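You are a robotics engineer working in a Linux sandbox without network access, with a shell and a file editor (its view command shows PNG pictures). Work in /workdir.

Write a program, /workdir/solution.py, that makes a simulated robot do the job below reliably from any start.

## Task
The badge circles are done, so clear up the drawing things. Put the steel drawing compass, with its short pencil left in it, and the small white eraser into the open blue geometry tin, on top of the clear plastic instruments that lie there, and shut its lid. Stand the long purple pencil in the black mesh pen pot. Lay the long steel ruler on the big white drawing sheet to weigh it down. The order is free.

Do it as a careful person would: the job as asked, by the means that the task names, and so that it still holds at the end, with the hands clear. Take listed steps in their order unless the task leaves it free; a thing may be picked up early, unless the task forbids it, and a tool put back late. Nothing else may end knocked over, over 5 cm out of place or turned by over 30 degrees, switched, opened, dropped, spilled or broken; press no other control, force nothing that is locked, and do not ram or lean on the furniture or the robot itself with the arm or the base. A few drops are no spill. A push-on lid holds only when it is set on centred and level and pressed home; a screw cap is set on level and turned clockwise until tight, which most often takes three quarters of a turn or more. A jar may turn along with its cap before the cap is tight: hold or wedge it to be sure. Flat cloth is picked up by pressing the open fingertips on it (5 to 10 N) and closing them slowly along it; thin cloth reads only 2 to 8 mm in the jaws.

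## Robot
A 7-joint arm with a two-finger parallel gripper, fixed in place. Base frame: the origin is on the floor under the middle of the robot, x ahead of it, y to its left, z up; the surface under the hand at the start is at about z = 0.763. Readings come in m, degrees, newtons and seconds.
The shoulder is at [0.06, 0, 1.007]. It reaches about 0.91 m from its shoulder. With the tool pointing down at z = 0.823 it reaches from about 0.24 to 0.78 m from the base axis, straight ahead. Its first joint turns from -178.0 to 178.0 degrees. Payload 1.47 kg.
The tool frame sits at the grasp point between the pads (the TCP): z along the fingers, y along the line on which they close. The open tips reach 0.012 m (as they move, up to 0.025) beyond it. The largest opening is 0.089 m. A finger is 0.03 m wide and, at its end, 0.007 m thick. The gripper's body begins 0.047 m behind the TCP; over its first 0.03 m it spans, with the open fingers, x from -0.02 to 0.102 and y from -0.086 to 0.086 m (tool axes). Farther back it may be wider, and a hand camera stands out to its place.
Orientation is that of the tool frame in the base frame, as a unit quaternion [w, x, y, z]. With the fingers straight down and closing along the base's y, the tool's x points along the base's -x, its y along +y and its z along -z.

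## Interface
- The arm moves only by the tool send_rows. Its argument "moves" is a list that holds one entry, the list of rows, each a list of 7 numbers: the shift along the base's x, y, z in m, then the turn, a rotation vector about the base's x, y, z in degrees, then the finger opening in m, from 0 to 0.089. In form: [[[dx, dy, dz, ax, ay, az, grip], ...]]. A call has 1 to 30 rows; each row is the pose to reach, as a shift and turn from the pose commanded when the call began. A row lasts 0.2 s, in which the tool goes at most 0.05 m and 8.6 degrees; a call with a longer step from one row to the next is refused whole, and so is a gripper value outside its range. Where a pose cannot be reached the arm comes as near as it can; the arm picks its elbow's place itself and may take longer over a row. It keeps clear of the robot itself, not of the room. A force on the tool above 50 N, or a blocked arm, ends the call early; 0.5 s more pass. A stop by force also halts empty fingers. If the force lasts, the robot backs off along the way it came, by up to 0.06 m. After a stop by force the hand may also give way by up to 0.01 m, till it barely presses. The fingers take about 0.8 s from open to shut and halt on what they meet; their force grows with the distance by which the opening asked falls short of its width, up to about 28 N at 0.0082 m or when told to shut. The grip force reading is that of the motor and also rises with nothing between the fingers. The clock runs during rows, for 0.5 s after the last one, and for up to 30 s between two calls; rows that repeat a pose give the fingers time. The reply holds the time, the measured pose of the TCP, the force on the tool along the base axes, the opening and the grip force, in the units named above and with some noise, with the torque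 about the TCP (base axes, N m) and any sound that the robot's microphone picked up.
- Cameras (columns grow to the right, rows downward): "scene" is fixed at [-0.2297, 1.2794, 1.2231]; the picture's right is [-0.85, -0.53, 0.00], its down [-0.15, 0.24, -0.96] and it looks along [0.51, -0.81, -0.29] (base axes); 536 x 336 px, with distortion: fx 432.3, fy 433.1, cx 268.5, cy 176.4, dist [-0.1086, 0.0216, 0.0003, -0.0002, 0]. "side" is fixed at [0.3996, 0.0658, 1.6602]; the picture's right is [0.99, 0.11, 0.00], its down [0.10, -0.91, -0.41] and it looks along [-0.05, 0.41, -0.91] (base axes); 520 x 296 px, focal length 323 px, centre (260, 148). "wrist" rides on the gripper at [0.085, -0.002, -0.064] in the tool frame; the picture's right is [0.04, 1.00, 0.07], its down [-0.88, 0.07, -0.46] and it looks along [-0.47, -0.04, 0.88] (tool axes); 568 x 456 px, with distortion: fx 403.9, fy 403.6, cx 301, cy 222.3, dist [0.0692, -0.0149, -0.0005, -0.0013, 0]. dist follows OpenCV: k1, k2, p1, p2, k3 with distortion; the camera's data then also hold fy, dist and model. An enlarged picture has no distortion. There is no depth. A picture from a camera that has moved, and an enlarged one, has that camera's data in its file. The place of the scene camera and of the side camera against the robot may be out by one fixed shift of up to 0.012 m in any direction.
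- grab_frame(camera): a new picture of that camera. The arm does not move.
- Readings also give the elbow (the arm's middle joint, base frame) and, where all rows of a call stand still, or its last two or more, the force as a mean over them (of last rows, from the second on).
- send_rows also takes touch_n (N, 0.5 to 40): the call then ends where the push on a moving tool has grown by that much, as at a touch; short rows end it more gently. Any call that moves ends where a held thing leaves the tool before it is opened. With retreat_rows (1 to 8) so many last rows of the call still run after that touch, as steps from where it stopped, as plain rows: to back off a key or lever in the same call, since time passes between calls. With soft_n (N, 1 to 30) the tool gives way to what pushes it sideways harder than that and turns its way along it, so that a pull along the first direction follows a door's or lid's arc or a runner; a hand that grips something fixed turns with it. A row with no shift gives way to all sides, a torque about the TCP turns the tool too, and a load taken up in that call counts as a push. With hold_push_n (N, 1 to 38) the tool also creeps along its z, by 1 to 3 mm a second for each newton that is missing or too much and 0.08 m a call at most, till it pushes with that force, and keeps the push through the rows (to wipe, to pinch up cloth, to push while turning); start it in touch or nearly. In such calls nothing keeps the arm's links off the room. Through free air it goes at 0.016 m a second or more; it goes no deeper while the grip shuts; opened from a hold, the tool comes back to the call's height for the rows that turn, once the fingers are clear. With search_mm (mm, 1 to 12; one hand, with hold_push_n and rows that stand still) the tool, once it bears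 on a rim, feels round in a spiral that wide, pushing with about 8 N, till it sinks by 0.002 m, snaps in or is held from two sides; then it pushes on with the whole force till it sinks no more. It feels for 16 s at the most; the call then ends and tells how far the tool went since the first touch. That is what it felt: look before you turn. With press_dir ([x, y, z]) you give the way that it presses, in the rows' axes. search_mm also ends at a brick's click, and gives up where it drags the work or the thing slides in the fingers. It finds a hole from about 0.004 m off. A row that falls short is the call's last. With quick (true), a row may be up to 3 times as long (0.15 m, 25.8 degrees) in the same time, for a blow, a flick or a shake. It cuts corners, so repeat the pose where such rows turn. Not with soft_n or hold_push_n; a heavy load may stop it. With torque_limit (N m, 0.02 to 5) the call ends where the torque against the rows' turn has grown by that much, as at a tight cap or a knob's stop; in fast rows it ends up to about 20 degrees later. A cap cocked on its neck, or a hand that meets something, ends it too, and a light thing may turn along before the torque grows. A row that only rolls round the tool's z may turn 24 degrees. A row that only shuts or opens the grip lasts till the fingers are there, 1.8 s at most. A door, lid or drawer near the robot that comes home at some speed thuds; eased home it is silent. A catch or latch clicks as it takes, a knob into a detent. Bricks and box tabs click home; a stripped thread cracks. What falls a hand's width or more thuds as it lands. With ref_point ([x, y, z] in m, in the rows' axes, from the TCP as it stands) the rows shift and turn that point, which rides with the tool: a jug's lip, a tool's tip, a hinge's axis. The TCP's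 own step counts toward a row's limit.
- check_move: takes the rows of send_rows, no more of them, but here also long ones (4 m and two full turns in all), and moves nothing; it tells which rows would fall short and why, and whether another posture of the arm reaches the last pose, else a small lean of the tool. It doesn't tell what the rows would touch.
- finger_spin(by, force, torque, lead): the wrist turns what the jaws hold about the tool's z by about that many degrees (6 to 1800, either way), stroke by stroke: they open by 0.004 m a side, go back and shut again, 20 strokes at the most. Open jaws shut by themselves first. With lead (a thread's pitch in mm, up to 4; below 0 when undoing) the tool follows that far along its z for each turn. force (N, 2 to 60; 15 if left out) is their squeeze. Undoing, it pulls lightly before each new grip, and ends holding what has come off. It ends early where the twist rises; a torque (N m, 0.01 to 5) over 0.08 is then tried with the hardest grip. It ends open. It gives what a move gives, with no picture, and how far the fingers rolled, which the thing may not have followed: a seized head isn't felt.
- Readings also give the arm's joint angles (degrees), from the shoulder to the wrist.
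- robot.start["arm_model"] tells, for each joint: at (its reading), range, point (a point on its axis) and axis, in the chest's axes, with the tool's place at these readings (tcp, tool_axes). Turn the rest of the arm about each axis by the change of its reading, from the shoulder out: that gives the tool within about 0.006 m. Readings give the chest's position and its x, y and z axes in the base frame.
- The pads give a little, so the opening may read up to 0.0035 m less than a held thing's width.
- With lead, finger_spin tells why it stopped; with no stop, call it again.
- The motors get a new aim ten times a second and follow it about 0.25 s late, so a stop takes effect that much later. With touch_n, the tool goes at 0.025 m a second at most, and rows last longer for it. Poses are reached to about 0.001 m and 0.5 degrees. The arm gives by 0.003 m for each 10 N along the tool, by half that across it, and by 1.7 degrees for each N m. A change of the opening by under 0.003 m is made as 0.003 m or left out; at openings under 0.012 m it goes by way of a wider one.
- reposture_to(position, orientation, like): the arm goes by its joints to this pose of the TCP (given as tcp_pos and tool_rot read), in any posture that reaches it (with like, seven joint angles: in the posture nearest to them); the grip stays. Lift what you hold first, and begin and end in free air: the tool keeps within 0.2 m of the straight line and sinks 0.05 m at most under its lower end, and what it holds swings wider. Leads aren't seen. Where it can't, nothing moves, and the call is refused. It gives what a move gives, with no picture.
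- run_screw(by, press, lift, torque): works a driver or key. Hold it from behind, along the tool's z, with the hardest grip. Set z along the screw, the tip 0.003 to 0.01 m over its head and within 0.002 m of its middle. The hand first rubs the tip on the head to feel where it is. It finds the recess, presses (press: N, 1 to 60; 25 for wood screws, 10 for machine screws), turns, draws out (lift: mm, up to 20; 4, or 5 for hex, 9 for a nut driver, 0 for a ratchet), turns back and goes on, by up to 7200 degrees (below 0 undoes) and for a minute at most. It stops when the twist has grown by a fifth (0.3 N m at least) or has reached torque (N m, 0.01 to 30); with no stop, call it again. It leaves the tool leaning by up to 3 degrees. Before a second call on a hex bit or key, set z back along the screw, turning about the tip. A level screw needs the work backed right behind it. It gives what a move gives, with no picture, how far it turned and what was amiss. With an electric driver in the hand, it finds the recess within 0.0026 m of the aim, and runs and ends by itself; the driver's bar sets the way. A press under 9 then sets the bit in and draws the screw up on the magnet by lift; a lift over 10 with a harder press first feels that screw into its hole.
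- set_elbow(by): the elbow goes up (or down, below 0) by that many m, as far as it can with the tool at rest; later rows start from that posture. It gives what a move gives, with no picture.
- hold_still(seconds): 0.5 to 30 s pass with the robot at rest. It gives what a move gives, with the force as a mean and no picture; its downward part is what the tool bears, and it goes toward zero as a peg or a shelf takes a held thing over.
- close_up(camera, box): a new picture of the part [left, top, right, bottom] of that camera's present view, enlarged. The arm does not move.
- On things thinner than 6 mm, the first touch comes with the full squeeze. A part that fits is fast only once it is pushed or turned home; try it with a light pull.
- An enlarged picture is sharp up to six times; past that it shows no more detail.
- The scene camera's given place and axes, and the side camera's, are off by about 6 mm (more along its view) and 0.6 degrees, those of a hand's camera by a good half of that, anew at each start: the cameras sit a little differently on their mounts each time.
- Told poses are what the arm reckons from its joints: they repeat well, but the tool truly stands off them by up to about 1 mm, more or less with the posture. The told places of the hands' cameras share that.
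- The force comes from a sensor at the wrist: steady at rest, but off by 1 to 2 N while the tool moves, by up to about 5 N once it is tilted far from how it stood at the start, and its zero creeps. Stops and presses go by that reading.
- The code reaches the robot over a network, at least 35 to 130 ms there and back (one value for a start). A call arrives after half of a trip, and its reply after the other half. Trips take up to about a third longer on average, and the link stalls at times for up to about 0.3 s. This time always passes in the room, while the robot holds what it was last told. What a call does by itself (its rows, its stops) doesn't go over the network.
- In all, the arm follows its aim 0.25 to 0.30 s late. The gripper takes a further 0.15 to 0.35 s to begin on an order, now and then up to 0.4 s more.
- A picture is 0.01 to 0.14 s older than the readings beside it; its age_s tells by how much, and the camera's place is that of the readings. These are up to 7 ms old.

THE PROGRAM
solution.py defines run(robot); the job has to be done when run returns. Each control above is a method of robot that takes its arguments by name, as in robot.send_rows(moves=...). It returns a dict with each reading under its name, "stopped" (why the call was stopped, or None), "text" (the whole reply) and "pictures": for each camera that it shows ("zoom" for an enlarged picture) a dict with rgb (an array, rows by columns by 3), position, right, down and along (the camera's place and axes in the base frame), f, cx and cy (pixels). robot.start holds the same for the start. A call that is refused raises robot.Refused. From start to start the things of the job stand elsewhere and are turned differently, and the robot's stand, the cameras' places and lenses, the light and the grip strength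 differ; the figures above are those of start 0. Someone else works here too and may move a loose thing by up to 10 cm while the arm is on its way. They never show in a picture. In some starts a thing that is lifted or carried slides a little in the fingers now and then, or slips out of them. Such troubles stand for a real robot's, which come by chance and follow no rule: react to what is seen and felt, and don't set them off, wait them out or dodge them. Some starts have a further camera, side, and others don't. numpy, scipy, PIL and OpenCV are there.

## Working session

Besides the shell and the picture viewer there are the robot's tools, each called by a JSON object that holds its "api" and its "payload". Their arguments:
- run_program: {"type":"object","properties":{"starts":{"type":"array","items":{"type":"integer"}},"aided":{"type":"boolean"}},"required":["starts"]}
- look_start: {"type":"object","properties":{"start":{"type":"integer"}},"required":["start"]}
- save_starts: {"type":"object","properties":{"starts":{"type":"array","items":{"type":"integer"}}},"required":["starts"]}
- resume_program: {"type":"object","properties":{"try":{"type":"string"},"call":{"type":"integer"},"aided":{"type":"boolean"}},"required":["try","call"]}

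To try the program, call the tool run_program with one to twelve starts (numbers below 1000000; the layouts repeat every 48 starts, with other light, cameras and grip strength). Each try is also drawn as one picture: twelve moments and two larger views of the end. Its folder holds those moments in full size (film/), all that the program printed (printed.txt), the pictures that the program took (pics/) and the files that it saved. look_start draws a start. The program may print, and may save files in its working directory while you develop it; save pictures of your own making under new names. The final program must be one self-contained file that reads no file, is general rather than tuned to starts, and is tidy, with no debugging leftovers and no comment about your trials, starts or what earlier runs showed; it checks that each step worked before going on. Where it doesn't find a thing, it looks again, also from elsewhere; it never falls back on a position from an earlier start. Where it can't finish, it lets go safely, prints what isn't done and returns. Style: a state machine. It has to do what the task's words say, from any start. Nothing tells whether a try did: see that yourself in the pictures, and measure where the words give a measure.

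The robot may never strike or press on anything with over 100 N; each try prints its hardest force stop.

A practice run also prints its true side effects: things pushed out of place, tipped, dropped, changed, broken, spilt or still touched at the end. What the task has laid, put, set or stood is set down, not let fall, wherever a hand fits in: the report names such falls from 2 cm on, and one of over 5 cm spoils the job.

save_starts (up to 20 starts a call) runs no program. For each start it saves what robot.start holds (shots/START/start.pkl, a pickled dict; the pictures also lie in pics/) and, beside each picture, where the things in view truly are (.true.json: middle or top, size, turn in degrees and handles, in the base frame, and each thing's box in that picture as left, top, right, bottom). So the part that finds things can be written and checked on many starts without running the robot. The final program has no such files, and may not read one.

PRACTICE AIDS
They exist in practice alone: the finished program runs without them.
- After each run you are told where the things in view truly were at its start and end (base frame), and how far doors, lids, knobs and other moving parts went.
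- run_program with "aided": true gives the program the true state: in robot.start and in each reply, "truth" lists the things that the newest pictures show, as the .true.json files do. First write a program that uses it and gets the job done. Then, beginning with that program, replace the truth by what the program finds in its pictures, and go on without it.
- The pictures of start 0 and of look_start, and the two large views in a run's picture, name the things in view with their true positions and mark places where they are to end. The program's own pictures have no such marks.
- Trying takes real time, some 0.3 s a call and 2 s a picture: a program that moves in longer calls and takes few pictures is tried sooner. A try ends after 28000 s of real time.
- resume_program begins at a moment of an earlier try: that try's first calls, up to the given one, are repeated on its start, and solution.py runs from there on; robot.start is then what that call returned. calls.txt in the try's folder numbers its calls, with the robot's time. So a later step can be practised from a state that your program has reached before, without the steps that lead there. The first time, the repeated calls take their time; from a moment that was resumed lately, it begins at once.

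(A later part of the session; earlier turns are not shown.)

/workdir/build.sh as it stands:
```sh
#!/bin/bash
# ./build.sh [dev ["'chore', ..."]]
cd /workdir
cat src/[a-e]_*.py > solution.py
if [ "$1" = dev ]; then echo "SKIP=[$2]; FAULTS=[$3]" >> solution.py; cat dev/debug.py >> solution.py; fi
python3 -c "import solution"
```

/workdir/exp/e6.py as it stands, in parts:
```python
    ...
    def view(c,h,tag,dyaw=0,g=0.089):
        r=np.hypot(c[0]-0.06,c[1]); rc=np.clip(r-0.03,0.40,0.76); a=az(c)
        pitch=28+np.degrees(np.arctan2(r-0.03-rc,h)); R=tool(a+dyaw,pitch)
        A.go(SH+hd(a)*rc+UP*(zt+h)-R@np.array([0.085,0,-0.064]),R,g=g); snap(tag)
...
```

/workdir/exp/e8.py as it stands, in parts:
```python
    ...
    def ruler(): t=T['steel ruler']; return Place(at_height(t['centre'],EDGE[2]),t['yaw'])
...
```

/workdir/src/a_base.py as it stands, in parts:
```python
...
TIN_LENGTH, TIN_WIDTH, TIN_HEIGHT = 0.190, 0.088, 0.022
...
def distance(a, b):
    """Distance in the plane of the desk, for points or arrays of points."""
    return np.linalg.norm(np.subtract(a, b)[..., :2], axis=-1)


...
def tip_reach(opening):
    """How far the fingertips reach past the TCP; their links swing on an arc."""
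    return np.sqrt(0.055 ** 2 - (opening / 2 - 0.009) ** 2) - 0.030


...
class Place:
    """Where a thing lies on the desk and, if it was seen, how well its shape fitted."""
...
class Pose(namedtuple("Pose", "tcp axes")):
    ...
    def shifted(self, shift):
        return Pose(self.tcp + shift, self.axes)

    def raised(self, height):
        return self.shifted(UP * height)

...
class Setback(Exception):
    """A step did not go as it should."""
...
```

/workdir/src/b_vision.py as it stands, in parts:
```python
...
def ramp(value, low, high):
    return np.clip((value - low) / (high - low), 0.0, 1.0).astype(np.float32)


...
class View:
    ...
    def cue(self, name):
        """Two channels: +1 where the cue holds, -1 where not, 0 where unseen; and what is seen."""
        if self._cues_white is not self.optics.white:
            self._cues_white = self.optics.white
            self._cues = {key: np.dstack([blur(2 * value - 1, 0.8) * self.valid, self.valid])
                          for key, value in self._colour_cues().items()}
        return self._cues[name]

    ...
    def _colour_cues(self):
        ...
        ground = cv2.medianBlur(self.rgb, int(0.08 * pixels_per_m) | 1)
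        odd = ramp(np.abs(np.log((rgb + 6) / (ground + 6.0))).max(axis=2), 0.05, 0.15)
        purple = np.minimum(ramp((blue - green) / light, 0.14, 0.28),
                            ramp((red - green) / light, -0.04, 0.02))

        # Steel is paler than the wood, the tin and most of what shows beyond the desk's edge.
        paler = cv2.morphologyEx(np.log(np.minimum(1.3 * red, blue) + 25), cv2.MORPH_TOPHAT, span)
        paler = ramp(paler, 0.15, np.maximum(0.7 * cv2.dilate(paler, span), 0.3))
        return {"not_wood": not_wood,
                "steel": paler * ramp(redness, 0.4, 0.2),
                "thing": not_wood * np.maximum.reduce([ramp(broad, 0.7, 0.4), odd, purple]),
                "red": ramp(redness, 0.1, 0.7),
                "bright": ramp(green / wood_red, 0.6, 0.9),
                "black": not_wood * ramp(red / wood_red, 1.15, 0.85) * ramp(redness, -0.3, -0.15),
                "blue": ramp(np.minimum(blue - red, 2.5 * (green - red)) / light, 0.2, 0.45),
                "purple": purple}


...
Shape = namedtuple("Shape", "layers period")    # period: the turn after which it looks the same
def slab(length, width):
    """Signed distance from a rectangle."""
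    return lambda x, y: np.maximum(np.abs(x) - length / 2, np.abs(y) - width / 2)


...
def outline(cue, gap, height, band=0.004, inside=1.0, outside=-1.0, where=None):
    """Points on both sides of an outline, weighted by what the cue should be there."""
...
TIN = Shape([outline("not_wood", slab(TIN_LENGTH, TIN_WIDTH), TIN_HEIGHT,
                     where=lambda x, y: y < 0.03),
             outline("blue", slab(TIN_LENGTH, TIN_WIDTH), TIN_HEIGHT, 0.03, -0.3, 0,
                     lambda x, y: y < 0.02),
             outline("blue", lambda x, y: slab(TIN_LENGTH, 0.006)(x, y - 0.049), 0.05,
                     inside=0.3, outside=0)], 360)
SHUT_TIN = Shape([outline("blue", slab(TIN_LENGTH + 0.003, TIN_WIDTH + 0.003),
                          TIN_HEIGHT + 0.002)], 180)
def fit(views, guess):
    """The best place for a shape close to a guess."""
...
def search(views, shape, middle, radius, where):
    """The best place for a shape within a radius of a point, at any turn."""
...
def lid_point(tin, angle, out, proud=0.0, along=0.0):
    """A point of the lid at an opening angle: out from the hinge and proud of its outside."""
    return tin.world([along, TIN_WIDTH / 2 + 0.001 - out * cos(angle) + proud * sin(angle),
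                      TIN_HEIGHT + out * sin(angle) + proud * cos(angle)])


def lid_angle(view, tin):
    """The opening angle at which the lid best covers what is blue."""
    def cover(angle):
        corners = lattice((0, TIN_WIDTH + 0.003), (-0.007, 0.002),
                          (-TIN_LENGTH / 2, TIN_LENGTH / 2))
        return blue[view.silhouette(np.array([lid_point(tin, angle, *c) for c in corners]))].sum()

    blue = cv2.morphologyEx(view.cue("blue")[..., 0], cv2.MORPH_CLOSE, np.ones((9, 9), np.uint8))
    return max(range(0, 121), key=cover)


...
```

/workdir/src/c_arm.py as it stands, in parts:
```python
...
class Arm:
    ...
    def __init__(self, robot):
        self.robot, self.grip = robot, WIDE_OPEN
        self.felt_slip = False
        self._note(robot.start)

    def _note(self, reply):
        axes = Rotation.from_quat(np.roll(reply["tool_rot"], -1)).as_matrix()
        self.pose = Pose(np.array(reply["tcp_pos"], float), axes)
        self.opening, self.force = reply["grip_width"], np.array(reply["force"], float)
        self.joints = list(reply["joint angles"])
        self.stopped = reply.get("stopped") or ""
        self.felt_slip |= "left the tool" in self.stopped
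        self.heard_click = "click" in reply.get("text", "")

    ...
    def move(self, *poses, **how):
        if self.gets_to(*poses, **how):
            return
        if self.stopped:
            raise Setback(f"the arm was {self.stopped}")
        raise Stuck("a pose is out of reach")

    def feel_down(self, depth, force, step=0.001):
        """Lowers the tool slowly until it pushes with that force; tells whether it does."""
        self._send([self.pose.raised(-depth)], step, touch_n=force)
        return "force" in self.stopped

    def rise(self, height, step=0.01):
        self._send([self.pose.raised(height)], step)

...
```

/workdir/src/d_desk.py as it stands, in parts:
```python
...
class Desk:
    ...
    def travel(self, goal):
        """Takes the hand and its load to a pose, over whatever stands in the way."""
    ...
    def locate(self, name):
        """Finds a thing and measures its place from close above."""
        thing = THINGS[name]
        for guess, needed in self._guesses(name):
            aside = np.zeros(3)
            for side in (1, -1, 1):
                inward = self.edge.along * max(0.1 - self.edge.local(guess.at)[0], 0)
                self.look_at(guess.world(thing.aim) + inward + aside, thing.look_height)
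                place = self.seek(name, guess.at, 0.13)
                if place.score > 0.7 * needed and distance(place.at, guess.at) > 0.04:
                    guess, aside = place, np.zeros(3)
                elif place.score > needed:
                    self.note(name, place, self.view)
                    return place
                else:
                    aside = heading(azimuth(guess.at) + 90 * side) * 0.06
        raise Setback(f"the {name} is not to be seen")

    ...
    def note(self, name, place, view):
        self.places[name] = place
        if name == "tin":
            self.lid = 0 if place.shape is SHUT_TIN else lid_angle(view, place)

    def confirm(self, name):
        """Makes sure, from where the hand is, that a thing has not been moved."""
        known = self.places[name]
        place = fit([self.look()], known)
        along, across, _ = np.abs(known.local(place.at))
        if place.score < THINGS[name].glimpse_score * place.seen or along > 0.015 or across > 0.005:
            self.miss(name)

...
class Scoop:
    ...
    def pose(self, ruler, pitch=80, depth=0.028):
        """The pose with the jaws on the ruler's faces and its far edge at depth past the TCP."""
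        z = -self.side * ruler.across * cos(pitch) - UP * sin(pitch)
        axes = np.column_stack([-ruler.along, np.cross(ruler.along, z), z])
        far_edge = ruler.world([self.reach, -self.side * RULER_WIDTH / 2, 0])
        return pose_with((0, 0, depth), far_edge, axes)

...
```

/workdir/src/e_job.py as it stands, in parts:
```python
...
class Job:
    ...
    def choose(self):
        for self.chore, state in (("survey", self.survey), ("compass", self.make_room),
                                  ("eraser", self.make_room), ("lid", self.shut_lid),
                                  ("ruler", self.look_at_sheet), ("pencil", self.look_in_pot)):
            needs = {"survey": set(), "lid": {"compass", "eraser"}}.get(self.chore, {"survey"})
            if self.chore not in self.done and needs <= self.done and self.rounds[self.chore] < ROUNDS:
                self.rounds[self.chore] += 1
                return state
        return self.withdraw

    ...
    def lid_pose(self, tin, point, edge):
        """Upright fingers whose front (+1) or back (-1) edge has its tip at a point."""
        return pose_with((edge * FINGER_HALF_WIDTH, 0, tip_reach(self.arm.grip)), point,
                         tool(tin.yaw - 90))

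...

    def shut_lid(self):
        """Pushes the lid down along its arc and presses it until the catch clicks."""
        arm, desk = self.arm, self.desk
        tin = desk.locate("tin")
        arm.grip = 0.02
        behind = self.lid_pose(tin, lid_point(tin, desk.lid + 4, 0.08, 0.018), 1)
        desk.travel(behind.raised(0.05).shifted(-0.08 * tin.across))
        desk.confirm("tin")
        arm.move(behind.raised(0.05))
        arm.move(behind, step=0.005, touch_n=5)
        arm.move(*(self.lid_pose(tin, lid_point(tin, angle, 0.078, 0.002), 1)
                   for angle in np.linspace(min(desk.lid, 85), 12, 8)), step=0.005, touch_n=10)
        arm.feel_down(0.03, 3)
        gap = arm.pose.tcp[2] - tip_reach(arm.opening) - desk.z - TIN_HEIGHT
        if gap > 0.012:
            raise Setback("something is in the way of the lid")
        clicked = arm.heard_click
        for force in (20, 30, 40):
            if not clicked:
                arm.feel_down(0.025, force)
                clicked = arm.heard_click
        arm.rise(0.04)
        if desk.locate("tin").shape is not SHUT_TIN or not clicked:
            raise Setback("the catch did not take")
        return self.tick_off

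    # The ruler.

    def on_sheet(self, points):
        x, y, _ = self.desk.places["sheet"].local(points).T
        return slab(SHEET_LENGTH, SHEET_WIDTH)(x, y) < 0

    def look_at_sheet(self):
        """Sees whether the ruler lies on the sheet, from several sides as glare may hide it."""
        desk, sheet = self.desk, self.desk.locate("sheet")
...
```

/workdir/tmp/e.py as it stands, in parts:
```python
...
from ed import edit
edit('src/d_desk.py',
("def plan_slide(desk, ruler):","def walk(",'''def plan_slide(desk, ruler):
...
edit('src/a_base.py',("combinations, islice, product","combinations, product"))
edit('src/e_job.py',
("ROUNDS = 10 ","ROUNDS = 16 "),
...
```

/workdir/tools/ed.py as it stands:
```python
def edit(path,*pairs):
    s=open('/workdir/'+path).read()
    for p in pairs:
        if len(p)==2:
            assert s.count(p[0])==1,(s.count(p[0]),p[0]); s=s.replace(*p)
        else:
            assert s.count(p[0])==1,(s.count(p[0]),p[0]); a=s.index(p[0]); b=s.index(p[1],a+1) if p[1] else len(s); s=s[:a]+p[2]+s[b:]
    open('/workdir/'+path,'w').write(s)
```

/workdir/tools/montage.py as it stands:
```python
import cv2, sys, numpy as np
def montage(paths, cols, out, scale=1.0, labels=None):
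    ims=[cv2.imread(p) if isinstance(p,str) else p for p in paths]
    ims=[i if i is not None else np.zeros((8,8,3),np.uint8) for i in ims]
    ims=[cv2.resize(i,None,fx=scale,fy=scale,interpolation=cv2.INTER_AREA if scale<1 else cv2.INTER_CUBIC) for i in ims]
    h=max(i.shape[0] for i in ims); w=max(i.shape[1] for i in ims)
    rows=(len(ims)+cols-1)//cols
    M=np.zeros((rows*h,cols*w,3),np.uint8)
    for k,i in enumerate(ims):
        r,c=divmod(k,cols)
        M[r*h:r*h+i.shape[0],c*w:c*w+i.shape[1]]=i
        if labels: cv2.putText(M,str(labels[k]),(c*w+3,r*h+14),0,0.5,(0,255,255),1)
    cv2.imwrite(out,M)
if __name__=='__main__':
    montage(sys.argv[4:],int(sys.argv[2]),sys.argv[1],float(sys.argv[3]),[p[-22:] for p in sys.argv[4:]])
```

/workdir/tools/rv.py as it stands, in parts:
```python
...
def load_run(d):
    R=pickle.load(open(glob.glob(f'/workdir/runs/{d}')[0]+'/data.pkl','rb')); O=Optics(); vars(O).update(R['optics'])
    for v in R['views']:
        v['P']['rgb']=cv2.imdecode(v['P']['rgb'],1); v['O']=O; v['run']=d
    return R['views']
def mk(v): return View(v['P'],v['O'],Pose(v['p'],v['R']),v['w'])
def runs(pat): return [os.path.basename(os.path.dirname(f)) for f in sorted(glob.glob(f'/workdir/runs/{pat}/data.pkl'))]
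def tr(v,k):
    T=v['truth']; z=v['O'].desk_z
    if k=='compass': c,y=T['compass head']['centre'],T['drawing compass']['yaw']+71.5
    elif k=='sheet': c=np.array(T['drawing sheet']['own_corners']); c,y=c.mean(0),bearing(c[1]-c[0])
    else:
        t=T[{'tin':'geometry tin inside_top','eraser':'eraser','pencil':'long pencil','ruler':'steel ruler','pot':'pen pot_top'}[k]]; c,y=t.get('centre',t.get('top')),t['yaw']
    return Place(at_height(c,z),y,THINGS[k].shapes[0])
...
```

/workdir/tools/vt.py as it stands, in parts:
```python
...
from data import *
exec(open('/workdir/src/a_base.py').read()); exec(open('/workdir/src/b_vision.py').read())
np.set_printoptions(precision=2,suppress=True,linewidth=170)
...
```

```bash
cd /workdir && cat > tools/shut.py <<'E'
import sys,os; os.environ['OMP_NUM_THREADS']='1'
sys.path.insert(0,'/workdir/tools')
from rv import *
cv2.setNumThreads(1)
from multiprocessing import Pool
top=slab(TIN_LENGTH + 0.003, TIN_WIDTH + 0.003); h=TIN_HEIGHT+0.002
C={'open':TIN,'old':Shape([outline("blue",top,h)],180),
 'a':Shape([outline("not_wood",top,h),outline("blue",top,h,0.05,0.6,0)],180),
 'b':Shape([outline("not_wood",top,h),outline("blue",top,h,0.025,0.8,0)],180),
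 'c':Shape([outline("not_wood",top,h),outline("blue",top,h,0.025,0.5,-0.5)],180)}
def one(r):
    out=[]
    V=[v for v in load_run(r) if v['sub']=='locate tin' and v['p'][2]<v['O'].desk_z+0.41]
    for v in V[:1]+V[-2:]:
        t=tr(v,'tin'); W=mk(v)
        out.append((r,v['n'],v['truth']['geometry tin lid']['now'],{k:search([W],s,t.at,0.13,lambda g:True).score for k,s in C.items()}))
    return out
if __name__=='__main__':
    rs={r.split('_')[1]:r for p in '02[34567]* 030*'.split() for r in runs(p)}
    R=[x for o in Pool(2).map(one,list(rs.values()),1) for x in o]
    for k in list(C)[1:]:
        s=[x for x in R if x[2]<5]; o=[x for x in R if x[2]>5]
        print(k,'shut',len(s),np.sort([x[3][k] for x in s])[:3],'margin',np.sort([x[3][k]-x[3]['open'] for x in s])[:4],'| open',len(o),'margin',np.sort([x[3]['open']-x[3][k] for x in o])[:4])
E
time python3 tools/shut.py
```

```text
old shut 69 [0.438 0.568 0.575] margin [-0.079  0.039  0.058  0.106] | open 135 margin [0.378 0.378 0.434 0.469]
a shut 69 [0.491 0.503 0.508] margin [-0.008 -0.004 -0.004 -0.001] | open 135 margin [0.456 0.481 0.514 0.527]
b shut 69 [0.519 0.536 0.547] margin [0.003 0.019 0.023 0.034] | open 135 margin [0.531 0.557 0.58  0.583]
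c shut 69 [0.608 0.622 0.622] margin [0.107 0.108 0.109 0.113] | open 135 margin [0.43  0.43  0.43  0.434]
real	2m32.273s
user	4m59.674s
sys	0m1.073s
```

```bash
cd /workdir && python3 - <<'E'
import sys; sys.path.insert(0,'tools')
from ed import edit
edit('src/b_vision.py',
('''        return {"not_wood": not_wood,''','''
        # The white print on the tin's lid counts as part of its blue paint.
        paint = ramp(np.minimum(blue - red, 2.5 * (green - red)) / light, 0.2, 0.45)
        return {"not_wood": not_wood,'''),
('''ramp(np.minimum(blue - red, 2.5 * (green - red)) / light, 0.2, 0.45),
''','''cv2.morphologyEx(paint, cv2.MORPH_CLOSE, np.ones((13, 13), np.uint8)),
'''),
('''    blue = cv2.morphologyEx(view.cue("blue")[..., 0], cv2.MORPH_CLOSE, np.ones((9, 9), np.uint8))
''','''    blue = view.cue("blue")[..., 0]
'''))
edit('tools/shut.py',(" 'a':",' \'c\':',''),("for k,s in C.items()}))","for k,s in C.items()},lid_angle(W,fit([W],t)),distance(fit([W],t).at,t.at)))"),
("    for k in list(C)[1:]:","    o=[x for x in R if x[2]>5]; print('angle err',np.percentile([x[4]-x[2] for x in o],[0,5,50,95,100]),'wide',np.percentile([x[4]-x[2] for x in o if x[2]>105],[0,5,50,95,100]),'score',np.sort([x[3]['open'] for x in o])[:4],max(x[5] for x in o))\n    for k in list(C)[1:]:"))
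E
python3 tools/shut.py; cat runs/02[34567]*/log.txt | awk '$3=="lid" && $5>5 {print $4-$5}' | sort -n | awk '{a[NR]=$1} END{print a[1],a[int(NR*.05)],a[int(NR/2)],a[int(NR*.95)],a[NR]}'; cat tools/conf.py
```

```text
angle err [-5.6  -4.03 -0.7   0.03  0.6 ] wide [-1.6 -1.3 -0.7  0.1  0.3] score [0.732 0.732 0.763 0.78 ] 0.002146099857994784
old shut 69 [0.648 0.67  0.672] margin [0.165 0.189 0.19  0.229] | open 135 margin [0.379 0.379 0.437 0.473]
c shut 69 [0.673 0.685 0.692] margin [0.146 0.176 0.204 0.216] | open 135 margin [0.432 0.432 0.435 0.442]
-13.5 -4.6 -0.7 0.2 2.3
"""glimpse scores of confirm views: conf.py runs thing"""
import sys; sys.path.insert(0,'tools')
from rv import *
rs={r.split('_')[1]:r for p in sys.argv[1].split() for r in runs(p)}; R={}
for r in rs.values():
    V=load_run(r); O=V[0]['O']
    if V[0]['tag']!='survey': continue
    O.white=paper_colour([mk(v) for v in V[:4]],tr(V[3],'sheet'))
    for v in V:
        for k in sys.argv[2].split(','):
            if v['sub']=='confirm '+k:
                W=mk(v); K=[Place(*v['known'][k],s) for s in THINGS[k].shapes]
                if distance(K[0].at,tr(v,k).at)>0.006: continue
                p=best_of(fit([W],q) for q in (K if k=='compass' else K[:1])); a,c,_=np.abs(K[0].local(p.at))*1000
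                R.setdefault((k,v['tag']),[]).append((f"{r[9:]}:{v['n']}",p.score/max(p.seen,1e-6),p.seen,a,c))
for key,X in R.items():
    print(key,len(X),'ratio med %.2f'%np.median([x[1] for x in X]),'seen med %.2f min %.2f'%(np.median([x[2] for x in X]),min(x[2] for x in X)))
    for nm,i,s in (('ratio',1,1),('along',3,-1),('across',4,-1)): print('   ',nm,*[f"{x[i]:.2f}({x[0]})" for x in sorted(X,key=lambda x:s*x[i])[:5]])
```

```bash
cd /workdir && python3 - <<'E'
import sys; sys.path.insert(0,'tools')
from ed import edit
edit('src/c_arm.py',
('        self.felt_slip = False\n','        self.felt_slip = self.heard_click = False\n'),
('self.heard_click = "click"','self.heard_click |= "click"'))
edit('src/d_desk.py',
('''                    self.note(name, place, self.view)
                    return place
''','''                    self.note(name, place, self.view)
                    return self.places[name]
'''),
('''        self.places[name] = place
        if name == "tin":
            self.lid = 0 if place.shape is SHUT_TIN else lid_angle(view, place)
''','''        if name == "tin":
            self.lid = 0 if place.shape is SHUT_TIN else lid_angle(view, place)
        # A shut tin does not show its hinge, which is on the side where it was before.
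        if place.shape is SHUT_TIN and place.along @ self.places.get(name, place).along < 0:
            place = Place(place.at, place.yaw + 180, SHUT_TIN, place.score)
        self.places[name] = place
'''))
edit('src/e_job.py',
('("lid", self.shut_lid)','("lid", self.look_at_lid)'),
('''    def shut_lid(self):''','''    # The ruler.''','''    def look_at_lid(self):
        """The lid is shut once it is seen to be down and its catch has been heard."""
        is_down = self.desk.locate("tin").shape is SHUT_TIN
        return self.tick_off if is_down and self.arm.heard_click else self.shut_lid

    def shut_lid(self):
        """Pushes the lid down along its arc and presses it until the catch clicks."""
        arm, desk, tin = self.arm, self.desk, self.desk.places["tin"]
        arm.grip = 0.02
        behind = self.lid_pose(tin, lid_point(tin, max(desk.lid, 80) + 4, 0.08, 0.018), 1)
        desk.travel(behind.raised(0.05).shifted(-0.08 * tin.across))
        desk.confirm("tin")
        arm.move(behind.raised(0.05))
        arm.move(behind, step=0.005, touch_n=5)
        arm.move(*(self.lid_pose(tin, lid_point(tin, angle, 0.078, 0.002), 1)
                   for angle in np.linspace(85, 12, 8)), step=0.005, touch_n=10)
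        arm.feel_down(0.03, 3)
        gap = arm.pose.tcp[2] - tip_reach(arm.opening) - desk.z - TIN_HEIGHT
        if gap > 0.012:
            raise Setback("something is in the way of the lid")
        for force in (20, 30, 40):
            arm.feel_down(0.025, force)
            if arm.heard_click:
                break
        arm.rise(0.04)
        return self.choose

'''))
E
python3 tools/conf.py '02[4567]*' tin; grep -h 'heard' runs/02[3-9]*/log.txt runs/030*/log.txt | awk '{print $6}' | sort | uniq -c
```

```text
('tin', 'make_room') 32 ratio med 0.93 seen med 1.00 min 0.78
    ratio 0.82(69:28) 0.85(53:30) 0.85(115:30) 0.88(71:30) 0.89(72:30)
    along 0.57(110:30) 0.52(78:28) 0.51(80:30) 0.51(79:30) 0.50(115:30)
    across 2.79(73:30) 1.19(97:30) 1.08(78:28) 1.05(65:29) 1.02(107:30)
('tin', 'lay_in_tin') 92 ratio med 0.96 seen med 0.38 min 0.25
    ratio 0.82(70:75) 0.84(96:70) 0.85(98:76) 0.86(108:85) 0.87(77:75)
    along 3.84(70:43) 2.60(109:52) 2.26(70:75) 1.76(98:76) 1.67(106:53)
    across 1.44(81:76) 1.42(65:86) 1.41(64:88) 1.29(80:52) 1.15(60:54)
('tin', 'shut_lid') 50 ratio med 0.94 seen med 1.00 min 0.77
    ratio 0.73(69:92) 0.75(69:99) 0.78(115:102) 0.88(53:94) 0.89(111:90)
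    along 0.77(99:87) 0.77(70:89) 0.77(80:94) 0.74(72:95) 0.73(73:109)
    across 16.41(73:102) 14.88(73:109) 10.30(69:99) 9.25(69:92) 6.75(67:99)
     68 20
      3 3
```

```bash
cd /workdir; ./build.sh dev "" "'drop ruler'"
```

```text
(no output)
```

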